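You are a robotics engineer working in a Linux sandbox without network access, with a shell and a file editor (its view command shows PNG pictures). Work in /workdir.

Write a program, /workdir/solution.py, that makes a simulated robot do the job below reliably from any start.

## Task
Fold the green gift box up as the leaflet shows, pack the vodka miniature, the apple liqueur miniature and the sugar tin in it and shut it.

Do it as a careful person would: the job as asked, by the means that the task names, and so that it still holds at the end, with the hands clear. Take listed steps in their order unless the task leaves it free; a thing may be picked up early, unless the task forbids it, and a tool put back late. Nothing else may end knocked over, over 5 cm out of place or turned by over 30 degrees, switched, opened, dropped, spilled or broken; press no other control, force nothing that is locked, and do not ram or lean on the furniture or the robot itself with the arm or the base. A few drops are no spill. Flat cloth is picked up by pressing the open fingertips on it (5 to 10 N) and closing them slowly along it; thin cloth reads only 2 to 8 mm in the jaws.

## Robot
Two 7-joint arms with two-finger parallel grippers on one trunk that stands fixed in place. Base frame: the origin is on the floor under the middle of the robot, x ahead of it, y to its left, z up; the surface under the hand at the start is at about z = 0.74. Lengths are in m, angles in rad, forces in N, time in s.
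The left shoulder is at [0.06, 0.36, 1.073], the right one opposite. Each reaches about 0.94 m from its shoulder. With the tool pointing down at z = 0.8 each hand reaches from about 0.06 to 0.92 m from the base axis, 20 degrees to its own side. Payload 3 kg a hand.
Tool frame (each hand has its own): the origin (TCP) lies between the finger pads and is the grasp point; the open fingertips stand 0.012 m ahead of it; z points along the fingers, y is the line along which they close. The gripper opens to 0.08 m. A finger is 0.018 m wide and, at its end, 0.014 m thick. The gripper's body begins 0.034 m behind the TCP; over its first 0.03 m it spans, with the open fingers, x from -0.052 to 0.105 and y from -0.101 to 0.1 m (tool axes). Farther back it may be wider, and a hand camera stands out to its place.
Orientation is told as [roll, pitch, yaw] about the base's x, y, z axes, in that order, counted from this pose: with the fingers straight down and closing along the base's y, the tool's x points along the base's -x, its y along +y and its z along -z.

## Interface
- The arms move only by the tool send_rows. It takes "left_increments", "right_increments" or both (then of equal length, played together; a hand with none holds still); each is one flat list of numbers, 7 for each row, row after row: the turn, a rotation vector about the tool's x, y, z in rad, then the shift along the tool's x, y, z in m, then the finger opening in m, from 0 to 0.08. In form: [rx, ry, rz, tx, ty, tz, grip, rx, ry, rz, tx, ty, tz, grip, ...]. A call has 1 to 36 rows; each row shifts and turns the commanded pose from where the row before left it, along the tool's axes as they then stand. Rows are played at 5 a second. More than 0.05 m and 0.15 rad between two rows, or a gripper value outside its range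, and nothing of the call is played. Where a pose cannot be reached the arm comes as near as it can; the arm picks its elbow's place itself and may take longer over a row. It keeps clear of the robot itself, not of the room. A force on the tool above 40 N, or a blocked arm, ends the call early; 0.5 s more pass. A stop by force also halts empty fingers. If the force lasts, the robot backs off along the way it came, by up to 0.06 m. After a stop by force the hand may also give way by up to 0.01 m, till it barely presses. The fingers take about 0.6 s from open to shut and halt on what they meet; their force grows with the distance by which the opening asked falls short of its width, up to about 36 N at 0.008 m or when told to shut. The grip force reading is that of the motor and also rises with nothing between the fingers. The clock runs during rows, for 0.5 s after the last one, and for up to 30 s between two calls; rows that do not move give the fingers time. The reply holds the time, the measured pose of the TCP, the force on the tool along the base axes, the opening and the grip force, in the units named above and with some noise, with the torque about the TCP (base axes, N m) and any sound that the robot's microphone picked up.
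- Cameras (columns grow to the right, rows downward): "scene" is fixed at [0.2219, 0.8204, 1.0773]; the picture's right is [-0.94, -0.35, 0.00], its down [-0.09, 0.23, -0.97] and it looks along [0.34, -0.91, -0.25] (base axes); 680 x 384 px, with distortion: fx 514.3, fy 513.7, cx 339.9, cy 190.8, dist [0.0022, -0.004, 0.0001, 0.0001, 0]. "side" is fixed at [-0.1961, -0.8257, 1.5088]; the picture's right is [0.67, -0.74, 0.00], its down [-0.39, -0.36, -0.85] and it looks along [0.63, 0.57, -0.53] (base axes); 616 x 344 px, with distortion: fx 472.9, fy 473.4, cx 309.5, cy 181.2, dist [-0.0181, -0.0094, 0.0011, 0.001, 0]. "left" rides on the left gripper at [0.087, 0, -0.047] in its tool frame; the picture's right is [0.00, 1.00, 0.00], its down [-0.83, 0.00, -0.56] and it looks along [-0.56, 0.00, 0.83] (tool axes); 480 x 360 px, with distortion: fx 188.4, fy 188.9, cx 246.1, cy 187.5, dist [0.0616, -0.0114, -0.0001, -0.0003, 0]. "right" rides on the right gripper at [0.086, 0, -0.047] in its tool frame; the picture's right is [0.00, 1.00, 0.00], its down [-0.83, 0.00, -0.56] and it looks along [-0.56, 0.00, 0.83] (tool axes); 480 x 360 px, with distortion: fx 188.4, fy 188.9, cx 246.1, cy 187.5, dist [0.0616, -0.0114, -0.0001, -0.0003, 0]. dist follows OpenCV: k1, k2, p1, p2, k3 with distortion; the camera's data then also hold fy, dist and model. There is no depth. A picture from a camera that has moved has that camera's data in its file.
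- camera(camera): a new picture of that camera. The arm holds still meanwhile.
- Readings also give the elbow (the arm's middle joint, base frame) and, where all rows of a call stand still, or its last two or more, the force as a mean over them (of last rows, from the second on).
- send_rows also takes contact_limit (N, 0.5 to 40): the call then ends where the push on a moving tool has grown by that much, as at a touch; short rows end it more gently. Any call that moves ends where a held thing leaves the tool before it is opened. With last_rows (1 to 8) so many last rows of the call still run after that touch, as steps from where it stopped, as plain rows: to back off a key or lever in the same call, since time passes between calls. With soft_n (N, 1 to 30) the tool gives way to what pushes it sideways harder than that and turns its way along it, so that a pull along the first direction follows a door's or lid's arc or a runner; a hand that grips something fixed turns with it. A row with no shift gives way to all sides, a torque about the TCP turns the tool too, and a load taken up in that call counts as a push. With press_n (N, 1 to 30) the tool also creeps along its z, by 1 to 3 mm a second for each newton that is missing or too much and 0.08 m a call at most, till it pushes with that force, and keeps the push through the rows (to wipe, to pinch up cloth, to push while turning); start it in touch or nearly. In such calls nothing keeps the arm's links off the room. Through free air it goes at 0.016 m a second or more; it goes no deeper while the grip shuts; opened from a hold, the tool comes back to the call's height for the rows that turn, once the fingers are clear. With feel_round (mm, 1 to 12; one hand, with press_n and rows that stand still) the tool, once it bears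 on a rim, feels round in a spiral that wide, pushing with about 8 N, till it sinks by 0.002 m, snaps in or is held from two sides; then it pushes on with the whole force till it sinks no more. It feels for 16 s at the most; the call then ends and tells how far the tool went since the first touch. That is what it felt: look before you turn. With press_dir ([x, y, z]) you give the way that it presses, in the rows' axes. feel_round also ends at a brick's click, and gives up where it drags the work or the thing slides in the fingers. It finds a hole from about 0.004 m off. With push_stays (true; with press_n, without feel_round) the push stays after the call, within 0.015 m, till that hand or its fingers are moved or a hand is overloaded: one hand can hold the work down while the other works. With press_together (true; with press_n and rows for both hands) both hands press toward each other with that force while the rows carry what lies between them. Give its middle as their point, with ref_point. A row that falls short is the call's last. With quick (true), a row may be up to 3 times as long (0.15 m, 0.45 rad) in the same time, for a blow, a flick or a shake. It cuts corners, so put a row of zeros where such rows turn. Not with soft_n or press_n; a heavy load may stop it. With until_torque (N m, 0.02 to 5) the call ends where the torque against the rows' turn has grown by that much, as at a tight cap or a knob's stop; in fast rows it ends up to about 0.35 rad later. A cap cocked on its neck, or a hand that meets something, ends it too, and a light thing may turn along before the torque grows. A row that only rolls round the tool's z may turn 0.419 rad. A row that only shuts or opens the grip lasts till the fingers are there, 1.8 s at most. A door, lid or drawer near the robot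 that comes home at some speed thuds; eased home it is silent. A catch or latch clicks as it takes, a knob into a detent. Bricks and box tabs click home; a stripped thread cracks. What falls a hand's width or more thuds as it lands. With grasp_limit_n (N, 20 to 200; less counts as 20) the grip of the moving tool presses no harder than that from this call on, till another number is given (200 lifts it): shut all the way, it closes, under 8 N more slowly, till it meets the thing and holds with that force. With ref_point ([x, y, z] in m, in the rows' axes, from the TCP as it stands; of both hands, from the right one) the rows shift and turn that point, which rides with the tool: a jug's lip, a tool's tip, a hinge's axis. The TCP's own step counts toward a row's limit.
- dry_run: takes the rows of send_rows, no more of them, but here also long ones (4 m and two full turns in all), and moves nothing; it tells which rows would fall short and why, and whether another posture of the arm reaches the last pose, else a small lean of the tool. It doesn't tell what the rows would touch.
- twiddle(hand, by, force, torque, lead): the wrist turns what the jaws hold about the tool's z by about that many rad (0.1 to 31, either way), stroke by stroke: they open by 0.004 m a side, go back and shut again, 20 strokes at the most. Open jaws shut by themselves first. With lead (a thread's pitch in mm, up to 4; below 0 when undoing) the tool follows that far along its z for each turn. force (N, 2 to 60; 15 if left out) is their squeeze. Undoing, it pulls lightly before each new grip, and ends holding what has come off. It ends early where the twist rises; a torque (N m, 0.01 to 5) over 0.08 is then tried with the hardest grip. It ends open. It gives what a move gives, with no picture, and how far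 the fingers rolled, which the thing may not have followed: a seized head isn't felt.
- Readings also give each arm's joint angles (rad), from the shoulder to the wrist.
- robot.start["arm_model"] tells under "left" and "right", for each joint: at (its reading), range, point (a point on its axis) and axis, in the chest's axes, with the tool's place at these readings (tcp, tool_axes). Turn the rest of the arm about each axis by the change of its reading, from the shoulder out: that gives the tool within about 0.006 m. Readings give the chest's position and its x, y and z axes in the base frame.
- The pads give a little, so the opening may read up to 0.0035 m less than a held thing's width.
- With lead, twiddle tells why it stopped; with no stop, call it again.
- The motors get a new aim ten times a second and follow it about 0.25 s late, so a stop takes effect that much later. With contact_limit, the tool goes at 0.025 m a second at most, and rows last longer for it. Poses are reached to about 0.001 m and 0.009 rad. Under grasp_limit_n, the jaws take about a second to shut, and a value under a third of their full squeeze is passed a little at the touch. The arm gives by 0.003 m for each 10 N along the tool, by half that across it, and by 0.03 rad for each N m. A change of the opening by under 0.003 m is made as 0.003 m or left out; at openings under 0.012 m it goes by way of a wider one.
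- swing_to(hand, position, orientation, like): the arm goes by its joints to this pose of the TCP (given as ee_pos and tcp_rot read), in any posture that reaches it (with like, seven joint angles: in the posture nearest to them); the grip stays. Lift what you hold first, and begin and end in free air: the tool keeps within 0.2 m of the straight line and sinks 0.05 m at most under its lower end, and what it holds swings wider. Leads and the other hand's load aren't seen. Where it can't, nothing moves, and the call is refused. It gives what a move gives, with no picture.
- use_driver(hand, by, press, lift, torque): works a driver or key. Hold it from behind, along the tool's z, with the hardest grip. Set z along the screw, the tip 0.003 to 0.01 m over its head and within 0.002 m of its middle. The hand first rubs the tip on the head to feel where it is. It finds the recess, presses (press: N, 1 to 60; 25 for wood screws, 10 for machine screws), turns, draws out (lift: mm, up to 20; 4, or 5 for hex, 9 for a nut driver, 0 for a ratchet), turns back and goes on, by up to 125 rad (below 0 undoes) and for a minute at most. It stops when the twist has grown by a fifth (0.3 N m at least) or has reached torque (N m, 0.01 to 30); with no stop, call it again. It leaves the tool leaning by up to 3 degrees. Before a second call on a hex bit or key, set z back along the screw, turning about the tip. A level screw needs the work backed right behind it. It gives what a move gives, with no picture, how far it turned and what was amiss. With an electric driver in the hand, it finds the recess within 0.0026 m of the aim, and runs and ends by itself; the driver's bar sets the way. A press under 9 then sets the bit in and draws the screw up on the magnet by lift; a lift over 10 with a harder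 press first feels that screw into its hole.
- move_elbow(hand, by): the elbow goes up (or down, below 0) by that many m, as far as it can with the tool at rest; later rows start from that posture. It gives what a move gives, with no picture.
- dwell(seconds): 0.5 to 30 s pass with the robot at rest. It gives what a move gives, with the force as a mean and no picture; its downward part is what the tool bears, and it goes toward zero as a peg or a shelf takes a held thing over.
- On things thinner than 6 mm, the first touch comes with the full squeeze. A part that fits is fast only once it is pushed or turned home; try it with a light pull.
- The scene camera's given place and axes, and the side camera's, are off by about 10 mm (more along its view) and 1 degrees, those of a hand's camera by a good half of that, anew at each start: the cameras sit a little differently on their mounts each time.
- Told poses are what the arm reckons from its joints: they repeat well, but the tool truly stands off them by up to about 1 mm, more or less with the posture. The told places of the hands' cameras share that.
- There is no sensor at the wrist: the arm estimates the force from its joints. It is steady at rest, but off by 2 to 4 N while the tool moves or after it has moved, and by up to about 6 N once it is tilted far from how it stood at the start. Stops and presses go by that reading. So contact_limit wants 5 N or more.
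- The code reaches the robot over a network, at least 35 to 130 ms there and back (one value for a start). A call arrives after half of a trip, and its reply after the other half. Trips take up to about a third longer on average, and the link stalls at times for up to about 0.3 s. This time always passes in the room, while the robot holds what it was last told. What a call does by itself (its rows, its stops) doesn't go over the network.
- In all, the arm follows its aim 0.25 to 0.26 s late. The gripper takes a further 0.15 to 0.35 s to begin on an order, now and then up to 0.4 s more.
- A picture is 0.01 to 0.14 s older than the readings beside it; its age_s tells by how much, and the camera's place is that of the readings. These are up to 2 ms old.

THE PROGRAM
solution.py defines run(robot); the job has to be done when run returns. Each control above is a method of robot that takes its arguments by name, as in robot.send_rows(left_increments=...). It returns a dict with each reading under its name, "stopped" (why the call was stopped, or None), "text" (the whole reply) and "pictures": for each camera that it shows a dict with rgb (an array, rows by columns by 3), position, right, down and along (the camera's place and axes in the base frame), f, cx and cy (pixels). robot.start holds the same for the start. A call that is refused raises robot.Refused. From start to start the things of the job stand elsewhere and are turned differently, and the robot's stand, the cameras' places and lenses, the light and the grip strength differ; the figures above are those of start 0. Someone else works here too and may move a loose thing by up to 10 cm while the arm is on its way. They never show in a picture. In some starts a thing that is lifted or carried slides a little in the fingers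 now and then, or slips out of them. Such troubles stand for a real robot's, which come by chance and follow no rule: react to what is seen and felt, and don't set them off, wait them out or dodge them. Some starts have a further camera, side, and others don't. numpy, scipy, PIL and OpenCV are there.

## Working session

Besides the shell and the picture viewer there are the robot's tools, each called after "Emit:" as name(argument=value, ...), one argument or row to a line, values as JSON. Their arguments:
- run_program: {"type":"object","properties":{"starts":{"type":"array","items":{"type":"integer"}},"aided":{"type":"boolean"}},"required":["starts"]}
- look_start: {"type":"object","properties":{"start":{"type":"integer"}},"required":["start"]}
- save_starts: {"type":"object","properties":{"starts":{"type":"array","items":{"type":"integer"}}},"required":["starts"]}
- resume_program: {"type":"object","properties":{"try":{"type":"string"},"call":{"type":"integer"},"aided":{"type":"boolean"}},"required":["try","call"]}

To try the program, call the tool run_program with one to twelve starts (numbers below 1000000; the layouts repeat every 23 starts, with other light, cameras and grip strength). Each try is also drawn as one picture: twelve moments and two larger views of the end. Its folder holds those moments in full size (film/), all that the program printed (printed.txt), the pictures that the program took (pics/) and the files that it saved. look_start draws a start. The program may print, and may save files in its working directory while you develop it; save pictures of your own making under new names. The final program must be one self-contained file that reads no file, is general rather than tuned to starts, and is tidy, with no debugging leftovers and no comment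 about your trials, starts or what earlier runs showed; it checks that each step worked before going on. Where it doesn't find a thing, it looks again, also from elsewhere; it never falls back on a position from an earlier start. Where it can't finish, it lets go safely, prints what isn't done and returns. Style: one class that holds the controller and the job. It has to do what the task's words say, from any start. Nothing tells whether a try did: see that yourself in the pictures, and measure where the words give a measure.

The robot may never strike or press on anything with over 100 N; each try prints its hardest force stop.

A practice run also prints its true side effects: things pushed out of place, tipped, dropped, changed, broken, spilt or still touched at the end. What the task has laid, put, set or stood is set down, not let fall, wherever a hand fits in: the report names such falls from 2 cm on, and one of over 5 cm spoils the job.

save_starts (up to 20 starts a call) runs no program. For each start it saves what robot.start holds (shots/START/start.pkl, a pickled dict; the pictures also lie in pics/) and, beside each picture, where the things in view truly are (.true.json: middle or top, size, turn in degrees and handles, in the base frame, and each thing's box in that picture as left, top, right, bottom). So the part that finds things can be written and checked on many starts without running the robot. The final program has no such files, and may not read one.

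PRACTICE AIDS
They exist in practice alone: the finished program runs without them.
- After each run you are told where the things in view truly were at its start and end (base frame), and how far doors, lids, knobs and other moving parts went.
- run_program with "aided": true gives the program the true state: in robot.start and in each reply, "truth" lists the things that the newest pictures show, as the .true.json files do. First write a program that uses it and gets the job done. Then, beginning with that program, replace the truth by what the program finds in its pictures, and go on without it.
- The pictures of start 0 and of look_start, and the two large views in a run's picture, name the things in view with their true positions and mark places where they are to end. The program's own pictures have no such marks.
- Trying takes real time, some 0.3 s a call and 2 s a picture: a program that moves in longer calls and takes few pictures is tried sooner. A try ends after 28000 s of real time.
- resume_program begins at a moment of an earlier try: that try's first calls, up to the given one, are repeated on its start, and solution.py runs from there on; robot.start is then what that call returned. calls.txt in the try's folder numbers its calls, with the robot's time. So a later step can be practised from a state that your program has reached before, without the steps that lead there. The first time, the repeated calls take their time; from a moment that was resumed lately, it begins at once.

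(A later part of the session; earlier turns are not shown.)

```bash
cd /workdir && cat dev/vis.py
```

```text
"""Folds the green gift box, packs the three gifts in it and shuts it.

The blank is followed as a model of hinged panels that is fitted to the pictures of the two hand cameras.
Lengths are in mm and angles in degrees, except in the calls to the robot.
"""
import re
from collections import namedtuple
from contextlib import suppress
from functools import partial
from itertools import product

import numpy as np
import cv2
from scipy.spatial import cKDTree
from scipy.spatial.transform import Rotation

HANDS = ('left', 'right')
SIDES = (-1, 1)
TABLE = 740.0
DOWN = np.diag([-1.0, 1.0, -1.0])


# ---------------------------------------------------------------------- poses

def turn(axis, degrees):
    return cv2.Rodrigues(np.radians(degrees) * np.asarray(axis, float))[0]


def rx(degrees):
    return turn((1, 0, 0), degrees)


def ry(degrees):
    return turn((0, 1, 0), degrees)


def rz(degrees):
    return turn((0, 0, 1), degrees)


def pose(place, axes=np.eye(3), point=(0, 0, 0)):
    """The pose with these axes that has its own `point` at `place`."""
    T = np.eye(4)
    T[:3, :3] = axes
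    T[:3, 3] = np.asarray(place, float) - axes @ np.asarray(point, float)
    return T


def hinge(point, axes):
    return pose(point, axes, point)


def shift(x=0.0, y=0.0, z=0.0):
    return pose((x, y, z))


def on_table(x, y, yaw):
    return pose((x, y, TABLE), rz(yaw))


def yaw_of(T):
    return np.degrees(np.arctan2(T[1, 0], T[0, 0]))


def raised(T, z):
    return shift(z=max(z - T[2, 3], 0)) @ T


def moved(T, points):
    return np.asarray(points, float) @ T[:3, :3].T + T[:3, 3]


def inverse(T):
    return np.linalg.inv(T)


def twist(A, B):
    return Rotation.from_matrix(A[:3, :3].T @ B[:3, :3]).as_rotvec()


def apart(A, B, radius=0.0):
    """How far two poses differ, for a thing of this radius."""
    return np.linalg.norm(A[:3, 3] - B[:3, 3]) + radius * np.linalg.norm(twist(A, B))


def blend(A, B, s):
    return pose(A[:3, 3] + s * (B[:3, 3] - A[:3, 3]), A[:3, :3] @ Rotation.from_rotvec(s * twist(A, B)).as_matrix())


def polar(degrees):
    return np.array([np.cos(np.radians(degrees)), np.sin(np.radians(degrees))])


def wrap(degrees):
    return (degrees + 180) % 360 - 180


def steps(a, b, size):
    return np.linspace(a, b, int(np.ceil(abs(b - a) / size)) + 1)


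def at_height(points, z):
    return np.c_[points, np.broadcast_to(z, len(points))]


def hand_of(side):
    return 'right' if side > 0 else 'left'


def outward(side, lean=0.0):
    """Jaws across the box, camera and lean toward this side."""
    return ry(side * lean) @ rz(90 + 90 * side) @ DOWN


ALONG = rz(90) @ DOWN


# ---------------------------------------------------------------------- the blank
# Its frame: the origin under the middle of the floor panel, x to the right, y toward the lid. The card is 3 mm thick.

def both(half):
    return half + [(-x, y) for x, y in half[::-1]]


def across(half):
    return [(x, -y) for x, y in half] + half[::-1]


def cut_blank():
    """Each panel's parent, a point on its crease, the crease's axis and its outline, counter-clockwise."""
    ear = [(100, 65.4), (154, 65.4), (157.5, 69), (157.5, 107), (132, 120.7), (100, 122.6)]
    wing = [(92, 128), (100, 128.8), (110, 133.3), (119, 139.9), (128.7, 150.6), (136.6, 161.6), (146.4, 178.5), (146.4, 218.7), (92, 238.1)]
    panels = {'base': (None, (0, 0), (1, 0), both([(103.4, -61.6), (103.4, 61.6)])),
              'front': ('base', (0, -61.6), (-1, 0), both([(100, -124.4), (100, -61.6)])),
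              'back': ('base', (0, 61.6), (1, 0), both([(100, 61.6), (100, 124.6)])),
              'lid': ('back', (0, 124.6), (1, 0), both([(92, 124.6), (92, 243.9)])),
              'tuck': ('lid', (0, 243.9), (1, 0), both([(88.3, 243.9), (88.3, 282), (86, 289), (81.5, 294.5), (75, 298.7), (67, 300.5)]))}
    for side in (1, -1):
        name = hand_of(side) + ' '
        for part, parent, crease, outline in (
                ('back ear', 'back', 100, ear),
                ('front ear', 'front', 100, [(x, -y) for x, y in ear[::-1]]),
                ('wall', 'base', 103.4, across([(103.4, 63.3), (166.3, 63.3)])),
                ('top', name + 'wall', 166.3, across([(166.3, 59.2), (173.1, 59.2)])),
                ('inner', name + 'top', 173.1, across([(173.1, 59.2), (234.2, 55.9)])),
                ('wing', 'lid', 92, wing)):
            panels[name + part] = (parent, (side * crease, 0), (0, -side), [(side * x, y) for x, y in outline[::side]])
    return panels


PANELS = cut_blank()
NAMES = list(PANELS)
PLACE = ('x', 'y', 'yaw')
MOUNTS = {h: [f'{h} camera {i}' for i in range(6)] for h in HANDS}


def panel_poses(shape):
    """Where each panel's flat coordinates lie in the box's frame, with the creases at these angles."""
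    poses = {}
    for name, (parent, point, axis, _) in PANELS.items():
        poses[name] = poses[parent] @ hinge((*point, 1.5), turn((*axis, 0), shape.get(name, 0))) if parent else np.eye(4)
    return poses


def placed(shape):
    return on_table(*(shape[k] for k in PLACE)) @ np.array(list(panel_poses(shape).values()))


def sides_of(outline):
    """The corners of a convex outline, its sides and their outward normals."""
    corners = np.array(outline, float)
    sides = np.roll(corners, -1, axis=0) - corners
    return corners, sides, sides[:, ::-1] * (1, -1) / np.linalg.norm(sides, axis=1)[:, None]


BOUNDS = [(normals.T, (corners * normals).sum(1)) for corners, _, normals in (sides_of(p[3]) for p in PANELS.values())]


def within(panel, points, margin=0.0):
    normals, offsets = BOUNDS[panel]
    return (points @ normals - offsets < margin).all(-1)


def rim_points():
    """Points round each panel: the panel, the place, the outward normal and the panel beyond (-1 at a cut edge)."""
    rim = []
    for i, (name, (parent, _, _, outline)) in enumerate(PANELS.items()):
        joined = [j for j, other in enumerate(NAMES) if other == parent or PANELS[other][0] == name]
        holes = [[(x + u, y + v) for u, v in both([(2.4, 12.9), (2.4, -12.9)])] for x in (-96.8, 96.8) for y in (-32.6, 32.6)] if not parent else []
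        for corner, side, normal in (edge for loop in [outline] + holes for edge in zip(*sides_of(loop))):
            count = max(round(np.linalg.norm(side) / 5), 1)
            for point in corner + np.outer((np.arange(count) + 0.5) / count, side):
                rim.append((i, point, normal, next((j for j in joined if within(j, point + 0.3 * normal)), -1)))
    return [np.array(column) for column in zip(*rim)]


RIM_PANEL, RIM_POINT, RIM_NORMAL, RIM_BEYOND = rim_points()


# ---------------------------------------------------------------------- seeing the box

def eye_of(view, shape):
    """The camera's pose, with its mount as calibrated."""
    mount = np.array([shape.get(k, 0.0) for k in MOUNTS.get(view['name'], range(6))])
    return view['pose'] @ pose(mount[:3], turn(mount[3:], 1))


def project(view, eye, points):
    local = (points - eye[:3, 3]) @ eye[:3, :3]
    flat = local[..., :2] / np.maximum(local[..., 2:], 2)
    r2 = np.minimum((flat ** 2).sum(-1, keepdims=True), 3)
    return flat * (1 + view['dist'][0] * r2 + view['dist'][1] * r2 ** 2) * view['focal'] + view['centre']


def sample(image, pixels):
    return cv2.remap(image, pixels.astype(np.float32), None, cv2.INTER_LINEAR, borderMode=cv2.BORDER_REPLICATE)


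def in_frame(view, pixels, margin=4):
    return ((pixels > margin) & (pixels < np.array(view['green'].shape[::-1]) - 1 - margin)).all(-1)


def hand_parts(width):
    """Boxes round the parts of a hand in its tool frame, the camera last."""
    parts = [((-32, -103, -110), (32, 103, -33)), ((-56, -92, -420), (56, 92, -100)), ((-54, -30, -92), (-30, 30, -42))]
    for s in SIDES:
        parts += [((-11, s * (width / 2 - 2), -15), (11, s * (width / 2 + 17), 13)), ((-12, s * (width / 2 + 3), -34), (12, s * (width / 2 + 28), -12))]
    return np.sort(parts + [((30, -20, -95), (114, 20, -38))], axis=1)


def behind_hands(view, eye, points):
    """Which of these points a part of either hand hides."""
    hidden = np.zeros(len(points), bool)
    for hand, (T, width) in view['hands'].items():
        source = moved(inverse(T), eye[:3, 3])
        rays = moved(inverse(T), points) - source + 1e-9
        for part in hand_parts(width)[:-1 if hand == view['name'] else None]:
            ends = (part[:, None] - source) / rays
            hidden |= np.maximum(ends.min(0).max(1), 0) < np.minimum(ends.max(0).min(1), 1)
    return hidden


def crossing(panel, P, eye, points):
    """Whether the sight line through each point meets this panel, and how far beyond the point."""
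    start = moved(inverse(P), eye[:3, 3])
    ray = moved(inverse(P), points) - start
    share = (1.5 - start[2]) / (ray[..., 2] + 1e-9)
    return within(panel, start[:2] + share[..., None] * ray[..., :2], 1.5) & (share > 0), (share - 1) * np.linalg.norm(ray, axis=-1)


def edges_in(view, shape):
    """The card's edges that this view should show: panel, place on it, pixel, outward normal, and whether only green lies behind."""
    eye, poses = eye_of(view, shape), placed(shape)
    T, cut = poses[RIM_PANEL], RIM_BEYOND < 0
    source = np.einsum('ni,nij->nj', eye[:3, 3] - T[:, :3, 3], T[:, :3, :3])
    out = at_height(RIM_NORMAL, 0)
    along, sight = np.cross((0, 0, 1), out), source - at_height(RIM_POINT, 1.5)
    sight /= np.linalg.norm(sight, axis=1)[:, None]
    away = np.cross(along, sight) * np.sign(sight[:, 2:])
    away /= np.linalg.norm(away, axis=1)[:, None] + 1e-9
    onward = np.einsum('nki,nkj,nj->ni', T[:, :3, :3], poses[RIM_BEYOND][:, :3, :3], out)
    local = at_height(RIM_POINT, 1.5) + 1.5 * np.where(cut[:, None], np.sign(sight) * (0, 0, 1), away)
    world = np.einsum('nij,nj->ni', T[:, :3, :3], local) + T[:, :3, 3]
    pixel = project(view, eye, world)
    tangent = project(view, eye, world + np.einsum('nij,nj->ni', T[:, :3, :3], along)) - pixel
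    size = np.linalg.norm(tangent, axis=1) + 1e-9
    normal = tangent[:, ::-1] * (-1, 1) * np.sign(sight[:, 2:]) / size[:, None]
    keep = in_frame(view, pixel) & (cut | ((onward * away).sum(1) < -0.05)) & (np.abs(sight[:, 2]) > 0.1)
    keep[keep] = ~behind_hands(view, eye, world[keep])
    backed = np.zeros(len(keep), bool)
    for j, P in enumerate(poses):
        met, gap = crossing(j, P, eye, world)
        met &= (RIM_PANEL != j) & (RIM_BEYOND != j)
        keep &= ~(met & (gap < 4))
        backed |= met
    backed &= ~(cut & ((out * sight).sum(1) * size > 0.4))
    return [a[keep] for a in (RIM_PANEL, local, pixel, normal, backed, np.minimum(size, 1))]


def find_edges(view, pixel, normal, backed, reach):
    """How far along each normal the picture changes most like a card's edge, and how clearly. Green on green differs in light alone."""
    offsets = np.arange(-reach - 2, reach + 3)
    line = pixel[:, None] + offsets[:, None] * normal[:, None]
    tangent = (normal[:, ::-1] * (1, -1))[:, None]
    green, light = (np.mean([sample(view[k], line + t * tangent) for t in (-2.4, -1.2, 0, 1.2, 2.4)], axis=0) for k in ('green', 'light'))
    profile = np.where(backed[:, None], light, green)
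    fall = profile[:, :-2] - profile[:, 2:]
    fall[backed] = np.abs(fall[backed])
    before, peak, after = fall[:, :-2], fall[:, 1:-1], fall[:, 2:]
    level = np.maximum(profile[:, :-4], profile[:, 4:])
    clear = np.clip((peak - 3) / (0.3 * np.maximum(level, 12)) - 0.3, 0, 1) * (peak >= before) * (peak > after) * (green[:, :-4] > 7)
    best = (clear * np.exp(-(offsets[2:-2] / reach) ** 2)).argmax(1)[:, None]
    before, peak, after, clear = (np.take_along_axis(a, best, 1)[:, 0] for a in (before, peak, after, clear))
    return best[:, 0] - reach + np.clip((after - before) / np.maximum(2 * (2 * peak - before - after), 1e-6), -0.5, 0.5), clear


Fit = namedtuple('Fit', 'shape share merit')


def fit(views, guess, doubt, reaches=(10, 7, 5, 3, 2, 2)):
    """Fits the values named in `doubt` to the edges in the views. Returns the shape, the share of edges found and a merit to rank fits by."""
    shape, keys = dict(guess), list(doubt)
    firmness = 1 / np.array([doubt[k] for k in keys]) ** 2
    for reach in reaches:
        nudged = [dict(shape, **{k: shape.get(k, 0) + 0.05}) for k in keys]
        poses = [placed(other) for other in nudged]
        rows = []
        for view in views:
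            panel, local, pixel, normal, backed, size = edges_in(view, shape)
            if len(panel):
                slopes = [((project(view, eye_of(view, other), np.einsum('nij,nj->ni', P[panel, :3, :3], local) + P[panel, :3, 3]) - pixel) * normal).sum(1) / 0.05
                          for other, P in zip(nudged, poses)]
                rows.append((np.array(slopes).T, *find_edges(view, pixel, normal, backed, reach), size, backed))
        if not rows:
            return Fit(shape, 0.0, 0.0)
        slopes, offset, clear, size, backed = (np.concatenate(column) for column in zip(*rows))
        step = np.zeros(len(keys))
        for scale in np.geomspace(reach, max(reach / 8, 0.4), 8):
            weight = 0.5 * clear * size / (1 + ((offset - slopes @ step) / (1.5 * scale)) ** 2) ** 2 / scale ** 2
            normal_matrix = slopes.T @ (slopes * weight[:, None]) + np.diag(firmness)
            step = np.linalg.solve(normal_matrix, slopes.T @ (weight * offset) - firmness * [shape.get(k, 0) - guess.get(k, 0) for k in keys])
        shape.update({k: shape.get(k, 0) + d for k, d in zip(keys, step)})
    found = size * ((clear > 0.3) & (np.abs(offset - slopes @ step) < 1.5))
    return Fit(shape, found[~backed].sum() / (size[~backed].sum() + 5), found @ np.where(backed, 0.7, 2) - size @ np.where(backed, 0.2, 1))


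def make_view(name, picture, hands):
    rgb = np.asarray(picture['rgb'], np.float32)
    axes = Rotation.from_matrix(np.array([picture[k] for k in ('right', 'down', 'along')]).T).as_matrix()
    green, light = (cv2.GaussianBlur(rgb @ np.float32(weights), (0, 0), 0.6) for weights in ((-0.5, 1, -0.5), (0, 0.3, 0)))
    return {'name': name, 'hands': hands, 'rgb': rgb, 'green': green, 'light': light,
            'pose': pose(np.array(picture['position']) * 1e3, axes), 'dist': picture.get('dist', (0, 0)),
            'focal': (picture['f'], picture.get('fy', picture['f'])), 'centre': (picture['cx'], picture['cy'])}


def climb(score, starts, strides, rounds=5):
    """Pattern search from each start. Returns the highest score and where it is."""
    peaks = []
    for best in np.array(starts, float):
        top, halved = score(best), 0
        while halved < rounds:
            moves = np.diag(strides) / 2 ** halved
            value, trial = max(((score(t), t) for t in np.r_[best + moves, best - moves]), key=lambda pair: pair[0])
            top, best, halved = (value, trial, halved) if value > top else (top, best, halved + 1)
        peaks.append((top, best))
    return max(peaks, key=lambda pair: pair[0])


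def silhouette(size, polygons):
    mask = np.zeros(size, np.uint8)
    for polygon in polygons:
< truncated 22 characters >ask, [np.int32(np.clip(polygon, -2000, 2000) * 16)], 1, shift=4)
    return mask


def is_green(view):
    return view['green'] > 0.2 * view['rgb'][..., 1] + 3


def ground(view, eye, z=0.0):
    """For each block of 4 by 4 pixels, where its ray meets this height above the table, and whether it gets there past the hands."""
    rows, columns = (n // 4 for n in view['green'].shape)
    flat = bent = (np.indices((rows, columns))[::-1].reshape(2, -1).T * 4 + 1.5 - view['centre']) / view['focal']
    for _ in range(3):
        r2 = (flat ** 2).sum(-1, keepdims=True)
        flat = bent / (1 + view['dist'][0] * r2 + view['dist'][1] * r2 ** 2)
    rays = at_height(flat, 1) @ eye[:3, :3].T
    points = eye[:3, 3] + rays * (TABLE + z - eye[2, 3]) / np.minimum(rays[:, 2:], -0.05)
    return points.reshape(rows, columns, 3), ~behind_hands(view, eye, points).reshape(rows, columns)


def blocks(mask):
    return cv2.resize(np.float32(mask), None, fx=0.25, fy=0.25, interpolation=cv2.INTER_AREA)


def outlines_of(shape):
    return [moved(T, at_height(PANELS[name][3], 1.5)) for name, T in panel_poses(shape).items()]


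def search(views, shape, outlines, masks, xs, yaws, penalty=1.0):
    """The place and turn on the table at which these outlines cover the views' masks best."""
    points, cuts = np.concatenate(outlines), np.cumsum([len(o) for o in outlines])[:-1]
    eyes = [eye_of(view, shape) for view in views]
    gains = [blocks(mask) - penalty * blocks(~mask) * ground(view, eye)[1] for view, eye, mask in zip(views, eyes, masks)]

    def score(place):
        world = moved(on_table(*place), points)
        return sum((silhouette(gain.shape, np.split((project(view, eye, world) - 1.5) / 4, cuts)) * gain).sum()
                   for view, eye, gain in zip(views, eyes, gains))

    starts = [max(((x, y, yaw) for x in xs for y in range(-360, 450, 60)), key=score) for yaw in yaws]
    return climb(score, starts, (32, 32, 12))[1]


def search_box(views, shape, yaws=range(-270, 90, 30)):
    place = search(views, shape, outlines_of(shape), [is_green(view) for view in views], range(300, 750, 80), yaws)
    return dict(shape, **dict(zip(PLACE, place)))


def calibrate(views, shape):
    """Fits the flat blank's place together with the way both cameras sit on their mounts."""
    mounts = {key: 6 if i < 3 else 0.7 for keys in MOUNTS.values() for i, key in enumerate(keys)}
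    return fit(views, shape, dict(x=30, y=30, yaw=5, **mounts), (16, 12, 8, 5, 3, 2, 2))


def track(views, shape, loose, changed):
    """Follows the box and its loose creases to where the views show them. The changed creases may stand at any angle."""
    def best(fits):
        return max(fits, key=lambda other: other.merit)

    def follow(guess):
        result = fit(views, guess, doubt)
        for _ in range(2):
            before = result
            for name in changed:
                rival = best(fit(views, {**result.shape, name: angle}, {name: 10}, (6, 3, 2)) for angle in range(-6, 110, 12))
                if rival.merit > result.merit + 7:
                    result = best(fit(views, {**start, **{k: rival.shape[k] for k in changed}}, doubt, (5, 3, 2, 2)) for start in (guess, rival.shape))
            if result is before:
                break
        return result

    doubt = dict(x=10, y=10, yaw=3, **{name: 8 if name in changed else 2 for name in loose})
    near = follow(shape)
    return near if near.share > 0.6 else best([near, follow(search_box(views, shape, shape['yaw'] + np.array([-25, 0, 25])))])


# ---------------------------------------------------------------------- seeing the table and the gifts

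def find_table(views, shape):
    """The table's frame: the origin at its near right corner, x away from the robot, y along its front edge."""
    eyes, lights = [eye_of(view, shape) for view in views], []
    for view, eye in zip(views, eyes):
        points, clear = ground(view, eye)
        clear &= points[..., 0] > STAND[0, 0] + 40
        lights.append(np.where(clear.repeat(4, 0).repeat(4, 1) & ~is_green(view), np.log(view['rgb'].mean(-1) + 10), np.float32('nan')))

    def best_edge(frame, offsets, span):
        points = moved(frame, np.stack(np.broadcast_arrays(offsets[:, None], span, 0), -1))
        rises = 0
        for view, eye, light in zip(views, eyes, lights):
            pixels = project(view, eye, points)
            values = np.where(in_frame(view, pixels), sample(light, pixels), np.nan)
            rises = rises + np.nansum(np.clip(values[3:] - values[:-3], -0.6, 0.6), axis=1)
        return rises.max(), frame @ shift(x=(offsets[3:] + offsets[:-3])[rises.argmax()] / 2)

    fronts = [best_edge(on_table(0, 0, yaw), np.arange(130, 560, 4), np.arange(-600, 700, 10)) for yaw in steps(-30, 30, 0.5)]
    front = max(fronts, key=lambda pair: pair[0])[1]
    return best_edge(front @ pose((0, 0, 0), rz(90)), np.arange(-800, 100, 4), np.arange(-300, 0, 5))[1] @ pose((0, 0, 0), rz(-90))


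def on_top(table, points):
    x, y, _ = np.moveaxis(moved(inverse(table), points), -1, 0)
    return (x > 12) & (x < 700) & (y > 12) & (y < 1300)


def table_colour(views, shape, table):
    """How one camera shows the bare table round the blank, where it is not overexposed."""
    colours = []
    for view in views:
        points, clear = ground(view, eye_of(view, shape))
        clear &= on_top(table, points) & (np.linalg.norm(points - placed(shape)[0, :3, 3], axis=-1) < 330)
        colours.append(view['rgb'][2::4, 2::4][clear & (blocks(is_green(view) | (view['rgb'].max(-1) > 252)) == 0)])
    return np.median(np.concatenate(colours), axis=0)


def tinted(view, white, hues, saturation):
    hue, strength, value = cv2.split(cv2.cvtColor(cv2.GaussianBlur(view['rgb'], (0, 0), 0.7) / np.float32(white), cv2.COLOR_RGB2HSV))
    return (hue > hues[0]) & (hue < hues[1]) & (strength > saturation) & (value * strength * white.mean() > 14)


SHEET = pose((0, 0, 0), rz(-90) @ rx(70))


def find_leaflet(views, shape, whites):
    """The leaflet's frame, from its nine green drawings: the origin in the middle of its front foot, x toward its back."""
    rows = ((54, 52), (146, 28), (236, 42))
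    drawings = [moved(SHEET @ shift(u, v), at_height(both([(half, -30), (half, 30)]), 0)) for u in (-137, 0, 137) for v, half in rows]
    masks = []
    for view in views:
        card = silhouette(view['green'].shape, [project(view, eye_of(view, shape), moved(placed(shape)[0], o)) for o in outlines_of(shape)])
        masks.append(tinted(view, whites[view['name']], (100, 170), 0.13) & (cv2.dilate(card, np.ones((7, 7))) == 0))
    return on_table(*search(views, shape, drawings, masks, range(640, 1000, 25), range(-40, 41, 8), 0.3))


def prism(outline, low, high):
    return np.r_[at_height(outline, low), at_height(outline, high)]


Form = namedtuple('Form', 'body labels caps solid yaws width grips')
Gift = namedtuple('Gift', 'form hues saturation slots')
FLASK = prism(both([(21, -48), (21, 17), (16, 24), (7, 31)]), 1.5, 18.5)
DRUM = prism(23.5 * polar(np.arange(0, 360, 20)).T, 0, 19)
BOTTLE = Form(body=FLASK, labels=[at_height(both([(18, -37), (18, 8.5)]), 20)], caps=[prism(both([(7, 34), (7, 48)]), 4, 16)],
              solid=prism(both([(7, -48), (21, -48), (21, -26), (21, -4), (21, 17), (8, 48)]), 0, 20),
              yaws=range(0, 360, 45), width=41.6, grips=[pose((0, -6, 18), rz(yaw) @ DOWN) for yaw in (90, -90)])
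TIN = Form(body=DRUM, labels=[], caps=[], solid=DRUM, yaws=[0], width=45.2, grips=[pose((0, 0, 23), rz(yaw) @ DOWN) for yaw in range(0, 360, 15)])
GOLD = (25, 55), 0.32
GIFTS = {'vodka miniature': Gift(BOTTLE, (190, 235), 0.3, (-1, 1, 0)),
         'apple liqueur miniature': Gift(BOTTLE, (70, 112), 0.33, (1, -1, 0)),
         'sugar tin': Gift(TIN, *GOLD, (0, -1, 1))}


def glare_in(view, white, colour):
    """The pale spots inside the patches of a colour, where glass or tin mirrors the light."""
    patches = cv2.findContours(cv2.morphologyEx(np.uint8(colour), cv2.MORPH_CLOSE, np.ones((7, 7))), cv2.RETR_EXTERNAL, cv2.CHAIN_APPROX_SIMPLE)[0]
    return (silhouette(colour.shape, [cv2.convexHull(patch)[:, 0] for patch in patches]) > 0) & (view['rgb'].sum(-1) > 0.85 * white.sum())


def fit_gift(gift, views, shape, whites, posed, starts, strides):
    """The pose posed(*values) in which the gift covers its colour best, or None if no view shows enough of it there."""
    eyes, gains = [eye_of(view, shape) for view in views], []
    for view, eye in zip(views, eyes):
        points, clear = ground(view, eye, posed(*starts[0])[2, 3] - TABLE + 15)
        for j, P in enumerate(placed(shape)):
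            met, gap = crossing(j, P, eye, points)
            clear &= ~(met & (gap < 0))
        white, loss = whites[view['name']], -0.5 * clear.repeat(4, 0).repeat(4, 1)
        colour = tinted(view, white, gift.hues, gift.saturation)
        dark = view['rgb'].sum(-1) < 0.75 * white.sum()
        gains.append([np.where(colour | glare_in(view, white, colour), 1, loss), np.where(colour | dark, 0.6 * colour + 0.4 * dark, loss),
                      -3 * loss * tinted(view, white, *GOLD)])

    def covered(values):
        T = posed(*values)
        for view, eye, (on_body, on_label, on_cap) in zip(views, eyes, gains):
            body, label, cap = (silhouette(on_body.shape, [cv2.convexHull(np.float32(project(view, eye, moved(T, part))))[:, 0] for part in parts])
                                for parts in ([gift.form.body], gift.form.labels, gift.form.caps))
            yield on_body[body > label], on_label[label > 0], on_cap[cap > body]

    best = climb(lambda values: sum(part.sum() for parts in covered(values) for part in parts), starts, strides)[1]
    return posed(*best) if any((body > 0).sum() > 0.3 * len(body) + 12 for body, *_ in covered(best)) else None


def find_gift(gift, views, shape, table, whites, z=0.0):
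    """The pose of a gift that lies at this height above the table, or None."""
    spots = []
    for view in views:
        behind, points = (ground(view, eye_of(view, shape), height)[0] for height in (0, z + 12))
        spots += list(points[on_top(table, behind) & (blocks(tinted(view, whites[view['name']], gift.hues, gift.saturation)) > 0.4), :2])
    if len(spots) < 4:
        return None
    spots = np.array(spots[::len(spots) // 500 + 1])
    near = np.linalg.norm(spots[:, None] - spots, axis=2) < np.ptp(gift.form.body[:, 1])
    middle = spots[near[near.sum(1).argmax()]].mean(0)
    centred = shift(y=-(gift.form.body[:, 1].max() + gift.form.body[:, 1].min()) / 2, z=z)
    starts = [(*middle, yaw) for yaw in gift.form.yaws]
    return fit_gift(gift, views, shape, whites, lambda *place: on_table(*place) @ centred, starts, (8, 8, 16 if len(starts) > 1 else 0))


# ---------------------------------------------------------------------- making room

HUB = shift(y=46)
SHOULDERS = {'left': np.array([60, 360, 1073]), 'right': np.array([60, -360, 1073])}
STAND = np.array([(165, y, TABLE) for y in range(-500, 500, 20)])
TENT = np.array([(x, y, 275 - 2.75 * abs(x - 100)) for x in steps(0, 200, 8) for y in steps(-212, 212, 18)])
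TENT_FOOT = TENT[(TENT[:, 0] == 0) | (np.abs(TENT[:, 1]) == 212)]
GAP_MAP = 2 * cv2.distanceTransform(1 - silhouette((400, 400), [(np.array(p[3]) - HUB[:2, 3]) / 2 + 200 for p in PANELS.values()]), cv2.DIST_L2, 5)


def gaps(places, points):
    """How near the flat blank comes to these points with its hub at each of these places."""
    c, s = polar(places[:, 2])[..., None]
    dx, dy = np.moveaxis(points[:, :2] - places[:, None, :2], -1, 0)
    row, column = np.clip(np.array([c * dy - s * dx, c * dx + s * dy]) / 2 + 200.5, 0, 399).astype(int)
    return GAP_MAP[row, column].min(1)


def along_route(route):
    return np.concatenate([np.linspace(a, b, int(np.abs((b - a) / (10, 10, 2)).max()) + 2) for a, b in zip(route, route[1:])])


def plan_route(start, table, leaflet, gifts):
    """The places of the hub on the way to where both arms work well, and the gifts that lie in that way."""
    room = np.r_[STAND, moved(leaflet, TENT_FOOT)]
    solids = {name: moved(T, GIFTS[name].form.solid) for name, T in gifts.items()}

    def overhang(places, points):
        corners = np.array([moved(inverse(table) @ on_table(*place), points) for place in places])
        return np.maximum(-corners[..., :2].min((1, 2)), 0)

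    def bother(name):
        return 4 if GIFTS[name].form is BOTTLE else 1

    goals = np.array([(x, y, yaw) for x in range(420, 580, 8) for y in range(-60, 240, 10) for yaw in (-93, -90, -87, -84)], float)
    cost = (((goals - (510, 50, -89)) / (60, 90, 8)) ** 2).sum(1) + np.linalg.norm(goals[:, :2] - start[:2], axis=1) / 200
    cost += np.maximum(20 - gaps(goals, room), 0) ** 2 / 20 + overhang(goals, at_height(both([(200, -135), (200, 0)]), 0))
    for side in SIDES:
        wrists = np.array([moved(on_table(*place), (side * 200, -140, 0)) for place in goals]) - SHOULDERS[hand_of(side)]
        cost += np.maximum(300 - np.hypot(wrists[:, 0], wrists[:, 1]), 0) / 8
    goal = goals[np.argmin(cost + sum(bother(name) * (gaps(goals, solid) < 40) for name, solid in solids.items()))]

    def in_the_way(places):
        spaces = {name: gaps(places, solid) for name, solid in solids.items()}
        return [name for name, space in spaces.items() if space[1:].min() <= np.clip(space[0] - 3, 0, 10) or space[-1] < 40]

    def effort(route):
        places = along_route(route)
        space = gaps(places, room)
        return (sum(map(bother, in_the_way(places))) + max(min(space[0], 15) - space.min(), 0) + overhang(route[1:], DRUM * 5).max()
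                + np.linalg.norm(np.diff(route[:, :2], axis=0), axis=1).sum() / 400 + len(route) / 10)

    pivots = [start[:2] + (x, y) for x in range(-120, 121, 20) for y in range(-100, 261, 20)]
    start = np.r_[start[:2], goal[2] + wrap(start[2] - goal[2])]
    route = min([np.array([start, goal])] + [np.array([start, (*p, start[2]), (*p, goal[2]), goal]) for p in pivots if p[1] < 260], key=effort)
    return route, in_the_way(along_route(route))


def clearance(T, width, points):
    local = moved(inverse(T), points)
    return min(np.maximum(low - local, local - high).max(1).min() for low, high in hand_parts(width))


def eased(hand, T):
    """This pose, leaning away from the shoulder about the fingertips if the wrist would come too near it."""
    x, y, z = moved(T, (0, 0, -207)) - SHOULDERS[hand]
    lean = np.clip(296 - np.hypot(x, y), 0, 50) / 3.5 if -115 < z < 110 else 0
    return hinge(moved(T, (0, 0, 12)), turn((-y, x, 0) / np.hypot(x, y), lean)) @ T if lean > 1 else T


def inward_yaw(hand, T):
    return yaw_of(T @ pose((0, 0, 0), DOWN)) * (1 if hand == 'right' else -1)


def strain(hand, T):
    """How far this pose lies outside what the arm reaches with ease, in mm and degrees."""
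    x, y, z = moved(T, (0, 0, -207)) - SHOULDERS[hand]
    yaw = inward_yaw(hand, T)
    return max(305 - np.hypot(x, y), np.hypot(np.hypot(x, y) - 88, z) - 700, -60 - yaw, yaw - 170, 0)
```

```bash
cd /workdir && sed -n 1,420p dev/main.py
```

```text
# ---------------------------------------------------------------------- hand poses in the box's frame

def watching(side):
    return pose((side * 225, -10, 170), outward(side, 18))


def corner(side, x, y, z):
    """The shut fingers, leaning outward, with the inner edge of their tips at this place."""
    return pose((side * x, y, z), outward(side, 25), (-9, 0, 12))


def front_grip(side, x, z=51.5):
    return pose((side * x, -61.6, z), outward(side))


def front_edge(side, x, angle, radius, below):
    """Jaws 44 mm apart, with the back of one fingertip this far below the front wall's middle plane."""
    c, s = polar(angle)
    return pose((side * x, -61.6 - radius * c - below * s, 1.5 + radius * s - below * c), outward(side), (0, -side * 36, 12))


def ear_grip(wall, ear, lean, out=0.0):
    grip = pose((-100, 97.6, 43.5), rx(-lean) @ ALONG, (0, 0, out))
    return hinge((0, 61.6, 1.5), rx(wall)) @ hinge((-100, 0, 1.5), ry(ear - 90)) @ grip


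def astride(side, lean, z=37.0):
    """The jaws on both faces of a rolled side."""
    return pose((side * 98.5, 0, z), ry(side * lean) @ ALONG)


def on_inner_wall(wall, top, along):
    """A point on the outside of the inner wall, with the outer wall and both top creases at these angles."""
    inner = polar(wall + 2 * top)
    return (103.4, 1.5) + 62.9 * polar(wall) + 6.8 * polar(wall + top) + along * inner + 1.5 * np.array([inner[1], -inner[0]])


KEPT = 0.6  # the share of a fold that a crease keeps once it has been held for some seconds
LOOKOUTS = ((420, 230, 380, 14), (470, 190, 340, 0), (560, 320, 340, 20), (440, 420, 340, 25))


def rows_between(A, B):
    return max(apart(A, B) / 45, np.linalg.norm(twist(A, B)) / 0.135)


class Trouble(Exception):
    pass


class GiftBox:
    def __init__(self, robot):
        self.robot = robot
        self.state = dict(robot.start)
        self.aim = {h: self.measured(h) for h in HANDS}
        self.jaws = {h: 80.0 for h in HANDS}
        self.holding = {}
        self.clicks = self.setbacks = 0
        self.shape, self.loose = {}, []
        self.table = self.leaflet = None
        self.whites, self.gifts = {}, {}

    @property
    def box(self):
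        return on_table(*(self.shape[k] for k in PLACE))

    # ------------------------------------------------------------------ control

    def call(self, control, **args):
        try:
            reply = getattr(self.robot, control)(**args)
        except self.robot.Refused as refusal:
            raise Trouble(str(refusal))
        self.state.update(reply)
        self.clicks += reply.get('text', '').count('click')
        return reply

    def measured(self, hand):
        axes = Rotation.from_euler('xyz', self.state[hand + '_tcp_rot']).as_matrix() @ DOWN
        return pose(np.array(self.state[hand + '_ee_pos']) * 1e3, axes)

    def width(self, hand):
        return self.state[hand + '_grip_width'] * 1e3

    def local(self, hand):
        return inverse(self.box) @ self.aim[hand]

    def play(self, ways, jaws=None, speed=200.0, **options):
        """Takes the hands through their poses (base frame) together, easing in and out."""
        count = max(len(way) for way in ways.values())
        ways = {h: [self.aim[h]] + way + way[-1:] * (count - len(way)) for h, way in ways.items()}
        widths = {h: np.broadcast_to((jaws or {}).get(h, self.jaws[h]), count) for h in ways}
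        length = [max(rows_between(w[i], w[i + 1]) for w in ways.values()) for i in range(count)]
        rows = []
        for i in range(count):
            before, after, marks = sum(length[:i]), sum(length[i + 1:]), [0.0]
            while len(marks) == 1 or marks[-1] < length[i] - 1e-9:
                starting = np.sqrt(0.44 * (before + marks[-1])) + 0.16
                ending = max(np.sqrt(0.44 * (length[i] - marks[-1] + after)) - 0.22, 0.06)
                marks.append(marks[-1] + min(speed / 225, 1.0, starting, ending))
            rows += [{h: (eased(h, blend(w[i], w[i + 1], m / marks[-1])), widths[h][i]) for h, w in ways.items()} for m in marks[1:]]
        while rows:
            rows = rows[self.send(rows[:36], **options):]

    def send(self, rows, **options):
        """Plays one call's rows and returns how many of them are done. A row on the way may fall short, the last one hardly."""
        args = {h + '_increments': [] for h in rows[0]}
        for row in rows:
            for h, (T, width) in row.items():
                T = blend(self.aim[h], T, 1.1 / max(rows_between(self.aim[h], T), 1.1))
                step = self.aim[h][:3, :3].T @ (T[:3, 3] - self.aim[h][:3, 3])
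                args[h + '_increments'] += [float(v) for v in (*twist(self.aim[h], T), *step / 1e3, width / 1e3)]
                self.aim[h], self.jaws[h] = T, width
        reply = self.call('send_rows', **args, **options)
        why, short = reply['stopped'], re.search(r'out of reach.*?row (\d+)', reply['text'])
        for h in HANDS:  # an arm that stays further off its aim than its load explains goes on from where it is
            if why or short or apart(self.measured(h), self.aim[h], 100) > 5 + 0.7 * np.linalg.norm(self.state[h + '_ft_force']):
                self.aim[h] = self.measured(h)
        if why:
            brushed = re.search(r'row (\d+) \((\w+) hand\).*left the tool', why)
            if not brushed or brushed[2] in self.holding:
                raise Trouble(why)
            return max(int(brushed[1]) - 1, 1)
        if short and int(short[1]) < len(rows):
            return int(short[1])
        if any(apart(self.measured(h), T) > 15 for h, (T, _) in rows[-1].items()):
            raise Trouble('a pose was out of reach')
        return len(rows)

    def move(self, hand, *way, jaws=None, speed=200.0):
        """Takes one hand through poses given in the box's frame."""
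        self.play({hand: [self.box @ T for T in way] or [self.aim[hand]]}, {} if jaws is None else {hand: jaws}, speed)

    def swing(self, hand, T):
        """Goes to a pose in free air. The elbow turns away from the other arm, or up if the hand is to lie flat.
        A large change of posture is made in stages, so that the hand keeps to the straight line."""
        start, joints = self.aim[hand], np.array(self.state[hand + '_joint angles'])
        elbow_out = (-0.8, 1.1, 1.15, 2.3, -1.35, 0.65, 0.9 - np.radians(inward_yaw(hand, T)))
        change = (elbow_out if T[2, 2] < -0.6 else (-1.5, 0.3, 1.4, 2.5, 1.1, 0.8, -1.0)) - joints
        for share in (1 / 3, 2 / 3, 1) if abs(change[4]) > 1.6 else (1,):
            via = eased(hand, blend(start, T, share))
            rpy = Rotation.from_matrix(via[:3, :3] @ DOWN).as_euler('xyz')
            try:
                reply = self.call('swing_to', hand=hand, position=(via[:3, 3] / 1e3).tolist(), orientation=rpy.tolist(),
                                  like=(joints + share * change).tolist())
            except Trouble:
                return self.play({hand: [T]})
            if reply['stopped']:
                raise Trouble(reply['stopped'])
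            self.aim[hand] = via

    def fly(self, hand, T):
        """Rises above everything on the table and swings to a pose up there."""
        if self.aim[hand][2, 3] < TABLE + 320:
            self.play({hand: [raised(self.aim[hand], TABLE + 330)]})
        self.swing(hand, raised(T, TABLE + 330))

    def come_in(self, side, T, jaws=None):
        """Steps aside from the box, turns the hand there and comes back from that side to a pose in free air."""
        hand, here, aside = hand_of(side), self.local(hand_of(side)), (side * 290, np.clip(T[1, 3], -10, 80))
        self.move(hand, raised(here, 150), pose((side * 290, np.clip(here[1, 3], -10, 80), max(here[2, 3], 170)), here[:3, :3]))
        self.swing(hand, self.box @ pose((*aside, max(T[2, 3], 170)), T[:3, :3]))
        self.move(hand, raised(T, 150), T, jaws=jaws)

    def pinch(self, hand, name, thickness=3.0):
        self.move(hand, jaws=0)
        self.holding[hand] = name
        self.check_grip(hand, thickness)

    def check_grip(self, hand, thickness):
        if abs(self.width(hand) - thickness) > 1.5 + thickness / 10:
            raise Trouble(f'the {self.holding[hand]} is not between the fingers')

    def touch_down(self, hand, T):
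        """Goes slowly to a pose, or as far as the first touch."""
        with suppress(Trouble):
            self.play({hand: [T]}, speed=25, contact_limit=12.0)

    def let_go(self, hand, width=30.0, rise=0.0):
        self.holding.pop(hand, None)
        self.play({hand: [self.aim[hand]]}, {hand: width})
        if rise:
            self.play({hand: [shift(z=rise) @ self.aim[hand]]})

    def wait(self, seconds):
        why = self.call('dwell', seconds=float(seconds))['stopped']
        if why:
            raise Trouble(why)

    def back_off(self):
        """Sets down what the hands carry, lets go of everything and draws them out of the work."""
        self.aim = {h: self.measured(h) for h in HANDS}
        for hand in HANDS[::-1]:
            if self.holding.get(hand) in GIFTS and self.width(hand) > 15:
                self.touch_down(hand, shift(z=TABLE + 15 - self.aim[hand][2, 3]) @ self.aim[hand])
            with suppress(Trouble):
                if self.width(hand) > self.jaws[hand] + 1 or hand in self.holding:
                    self.let_go(hand, min(self.width(hand) + 20, 80))
                if self.aim[hand][2, 3] < TABLE + 260:
                    out = self.aim[hand] @ shift(z=-60)
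                    self.play({hand: [out, raised(out, TABLE + 150)]}, speed=120)

    # ------------------------------------------------------------------ looking

    def views(self, *hands):
        pictures = {h: self.call('camera', camera=h)['pictures'][h] for h in hands or HANDS}
        return [make_view(h, picture, {g: (self.measured(g), self.width(g)) for g in HANDS}) for h, picture in pictures.items()]

    def overview(self, number=0):
        """Looks at the whole table with both hands, from another place after each setback."""
        x, y, z, lean = LOOKOUTS[(number + self.setbacks) % len(LOOKOUTS)]
        for side in sorted(SIDES, key=lambda side: -side * self.aim[hand_of(side)][1, 3]):
            self.fly(hand_of(side), pose((x, -side * y, TABLE + z), ry(lean) @ DOWN))
        if min(self.jaws.values()) < 80:
            self.play({h: [self.aim[h]] for h in HANDS}, dict.fromkeys(HANDS, 80))
        return self.views()

    def look(self, *changed, views=None):
        """Brings the box's place and creases up to date. Returns how far the box has moved."""
        self.loose += [name for name in changed if name not in self.loose]
        result, before = track(views or self.views(), self.shape, self.loose, changed), self.box
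        if result.share < 0.4:
            raise Trouble('the box is not clearly seen')
        self.shape = result.shape
        return apart(before, self.box, 100)

    def angle(self, name):
        return self.shape.get(name, 0.0)

    def panel(self, name, **angles):
        """A panel's pose in the box's frame, with some creases at other angles than they have now."""
        return panel_poses({**self.shape, **angles})[name]

    def hover(self, poses, jaws=None):
        """Brings the hands to poses near the box, and follows it if it is no longer where it was."""
        for _ in range(3):
            self.play({h: [self.box @ T] for h, T in poses.items()}, jaws)
            if self.look() < 12:
                return
        raise Trouble('the box does not stay in its place')

    def watch(self, *changed):
        for side in SIDES:
            if hand_of(side) not in self.holding:
                self.come_in(side, shift(z=110 if side > 0 and 'lid' in changed else 0) @ watching(side), jaws=80)
        try:
            self.look(*changed)
        except Trouble:
            self.look(*changed, views=self.overview())
            raise

    def spot(self, name, views, z=0.0):
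        found = find_gift(GIFTS[name], views, self.shape, self.table, self.whites, z)
        if found is not None:
            self.gifts[name] = found
        return found is not None

    def seek(self, name):
        if not any(self.spot(name, self.overview(number)) for number in range(len(LOOKOUTS))):
            raise Trouble(f'the {name} is nowhere to be seen')

    def survey(self):
        """Finds everything on the table, and calibrates both hand cameras on the flat blank."""
        views = self.overview() + self.overview(1)
        shape = search_box(views, {})
        hub = (placed(shape)[0] @ HUB)[:3, 3]
        for x, y, z, yaw, lean in ((-70, 150, 150, 0, 0), (0, 190, 130, 90, 15), (0, 110, 70, 90, 0)):
            self.play({hand_of(side): [pose(hub + (x, -side * y, z), rz(side * yaw) @ ry(-lean) @ DOWN)] for side in SIDES})
            views += self.views()
        self.shape, share, _ = calibrate(views, shape)
        if share < 0.65:
            raise Trouble('the blank is not clearly seen')
        self.table = find_table(views[:2], self.shape)
        self.whites = {h: table_colour([view for view in views if view['name'] == h], self.shape, self.table) for h in HANDS}
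        self.leaflet = find_leaflet(views[:4], self.shape, self.whites)
        for name in GIFTS:
            if not self.spot(name, views[:4]):
                self.seek(name)

    # ------------------------------------------------------------------ laying the blank out

    def hub(self):
        return np.array([*(self.box @ HUB)[:2, 3], self.shape['yaw']])

    def drag_to(self, goal):
        """Slides and turns the flat blank under one fingertip corner of each hand."""
        def fingers(place, z):
            return {hand_of(side): on_table(*place) @ pose((side * 100, 0, z), outward(side, 4) @ rx(4), (9, 14, 12)) for side in SIDES}

        for _ in range(12):
            start = self.hub()
            to_go = np.r_[goal[:2] - start[:2], wrap(goal[2] - start[2])]
            if np.linalg.norm(to_go[:2]) < 7 and abs(to_go[2]) < 2.5:
                return
            stroke = to_go / max(np.ceil(abs(to_go[2]) / 36), 1)
            first = np.r_[start[:2], -90 - stroke[2] / 2]
            for hand, T in fingers(first, 90).items():
                if self.aim[hand][2, 3] > TABLE + 150:
                    self.fly(hand, T)
            self.play({h: [shift(z=60) @ T, T] for h, T in fingers(first, 8).items()}, dict.fromkeys(HANDS, 0))
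            self.play({h: [T] for h, T in fingers(first, -1).items()}, speed=15)
            self.play({h: [fingers(first + s * stroke, -1)[h] for s in steps(0.2, 1, 0.2)] for h in HANDS}, speed=80)
            self.play({h: [shift(z=20) @ self.aim[h], T] for h, T in fingers((*(first + stroke)[:2], -90), 90).items()})
            x, y, _ = moved(on_table(*start + stroke), -HUB[:3, 3])
            self.shape.update(x=x, y=y, yaw=wrap(start[2] + stroke[2]))
            self.look()
        raise Trouble('the blank does not follow the fingers')

    def lay_out(self):
        route, in_the_way = plan_route(self.hub(), self.table, self.leaflet, self.gifts)
        swept = np.concatenate([moved(on_table(*place) @ inverse(HUB), at_height(RIM_POINT[::4], 0)) for place in along_route(route)])
        for name in in_the_way:
            self.seek(name)
            self.put_aside(name, swept, 95)
        if in_the_way:
            self.look(views=self.overview())
        for place in route[1:]:
            self.drag_to(place)

    # ------------------------------------------------------------------ folding

    def crease(self, name, least, wanted, overbend, bent_along=()):
        """Overbends a crease, further each time, until it stays at `least` degrees or more."""
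        target = wanted / KEPT
        for _ in range(4):
            if self.angle(name) >= least:
                return
            overbend(min(target, 166))
            self.shape[name] = wanted
            self.look(name, *bent_along)
            if self.angle(name) > least - 12:
                target += wanted - self.angle(name)
        if self.angle(name) < least - 3:
            raise Trouble(f'the {name} does not stay folded')

    def pry_front(self):
        """Pushes the front wall's edge up by friction, with a fingertip of the other hand behind the blank as a stop."""
        def stop(y, z):
            return pose((-side * 130, y, z), rx(-1.6) @ outward(-side), (0, side * 39, 12))

        side = -1 if self.shape['y'] > 70 and self.shape['x'] > 445 else 1
        hand, holder = hand_of(side), hand_of(-side)
        x = next(x for x in range(-70, 300, 5) if np.linalg.norm((moved(self.box, (side * x, -268, 0)) - SHOULDERS[holder])[:2]) > 125)
        edge = partial(front_edge, side, x, below=0.5)
        self.hover({holder: stop(125, 70), hand: shift(x=side * 70, z=55) @ edge(0, 70)}, {holder: 78, hand: 44})
        self.play({holder: [self.box @ stop(125, 8)], hand: [self.box @ shift(z=z) @ edge(0, 70) for z in (40, 4)]})
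        self.move(holder, stop(124.5, 2), stop(121.8, 0.6), stop(121.8, -3.5), speed=10)
        self.move(hand, edge(0, 66), edge(0, 58.5), speed=10)
        self.move(hand, *[edge(a, 58.5) for a in steps(3, 62, 4)], speed=20)
        self.wait(4)
        self.move(hand, edge(35, 95))
        self.stand_back()

    def overbend_front(self, target):
        def press(z):
            return pose((-50, 140, z), outward(-1, 4) @ rx(-3), (9, -54, 12))

        def behind(angle):
            if angle >= 90:
                return shift(y=1.6) @ front_edge(1, 40, angle, 50, 1.5)
            return shift(y=1.6, z=-np.interp(angle, (40, 90), (11, 12.7))) @ front_edge(1, 40, angle, 62.7, 1.5)

        ready = front_edge(1, 40, 0, 70, -4.5)
        self.play({'left': [self.box @ press(z) for z in (90, 8)], 'right': [self.box @ shift(z=z) @ ready for z in (100, 10)]}, {'left': 80, 'right': 44})
        self.move('left', press(-4), speed=15)
        self.move('right', ready, *[behind(a) for a in steps(15, target + 4, 7)], speed=60)
        self.wait(10)
        self.move('right', *[behind(a) for a in steps(target - 5, 70, 12)], speed=120)
        self.stand_back()

    def stand_back(self):
        self.play({hand_of(side): [raised(self.aim[hand_of(side)], TABLE + 110), self.box @ watching(side)] for side in SIDES})

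    def raise_front(self):
        self.watch('front')
        if self.angle('front') < 12:
            self.pry_front()
            self.look('front')
            if self.angle('front') < 12:
                raise Trouble('the front wall did not come up')
        self.crease('front', 86.5, 91, self.overbend_front, [hand + ' front ear' for hand in HANDS])

    def hold_front(self, side, x=25.0):
        hand = hand_of(side)
        self.move(hand, front_grip(side, 225, 160))
        self.hover({hand: front_grip(side, x, 125)}, {hand: 40})
        self.move(hand, front_grip(side, x))
        self.pinch(hand, 'front wall')
        self.shape['front'] = 90

    def leave_front(self, side):
        self.let_go(hand_of(side))
        self.move(hand_of(side), shift(z=80) @ self.local(hand_of(side)), front_grip(side, 225, 160), watching(side), jaws=[30, 80, 80])

    def get_under(self, side, edge, y, lift):
        """Tips the blank up by its front wall and puts the other hand's fingertips under a panel's edge."""
        hand, holder = hand_of(side), hand_of(-side)
        rest = self.local(holder)
        self.play({hand: [self.box @ corner(side, edge + 25, y, 110)], holder: [self.box @ shift(z=lift) @ rest]}, {hand: 0})
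        self.move(hand, corner(side, edge + 12, y, 22), corner(side, edge - 8.5, y, 22), speed=120)
        self.move(holder, rest, speed=80)

    def overbend_back_ear(self, side, target):
        def at(angle):
            x, z = (100, 1.5) + 46 * polar(angle - 2)
            return corner(side, x, 88, z)

        hand, start = hand_of(side), self.angle(hand_of(side) + ' back ear')
        if start < 50:
            self.get_under(side, 157.5, 88, 80)
        else:
            self.move(hand, corner(side, 170, 88, 100), corner(side, 170, 88, 25), jaws=0)
        self.move(hand, *[at(a) for a in steps(30, target, 12)], speed=90)
        self.wait(7)
        self.move(hand, *[at(a) for a in steps(135, 65, 18)], corner(side, 140, 88, 100), watching(side))

    def overbend_front_ear(self, side, target):
        def at(angle, z=42.0):
            c, s = polar(angle)
```

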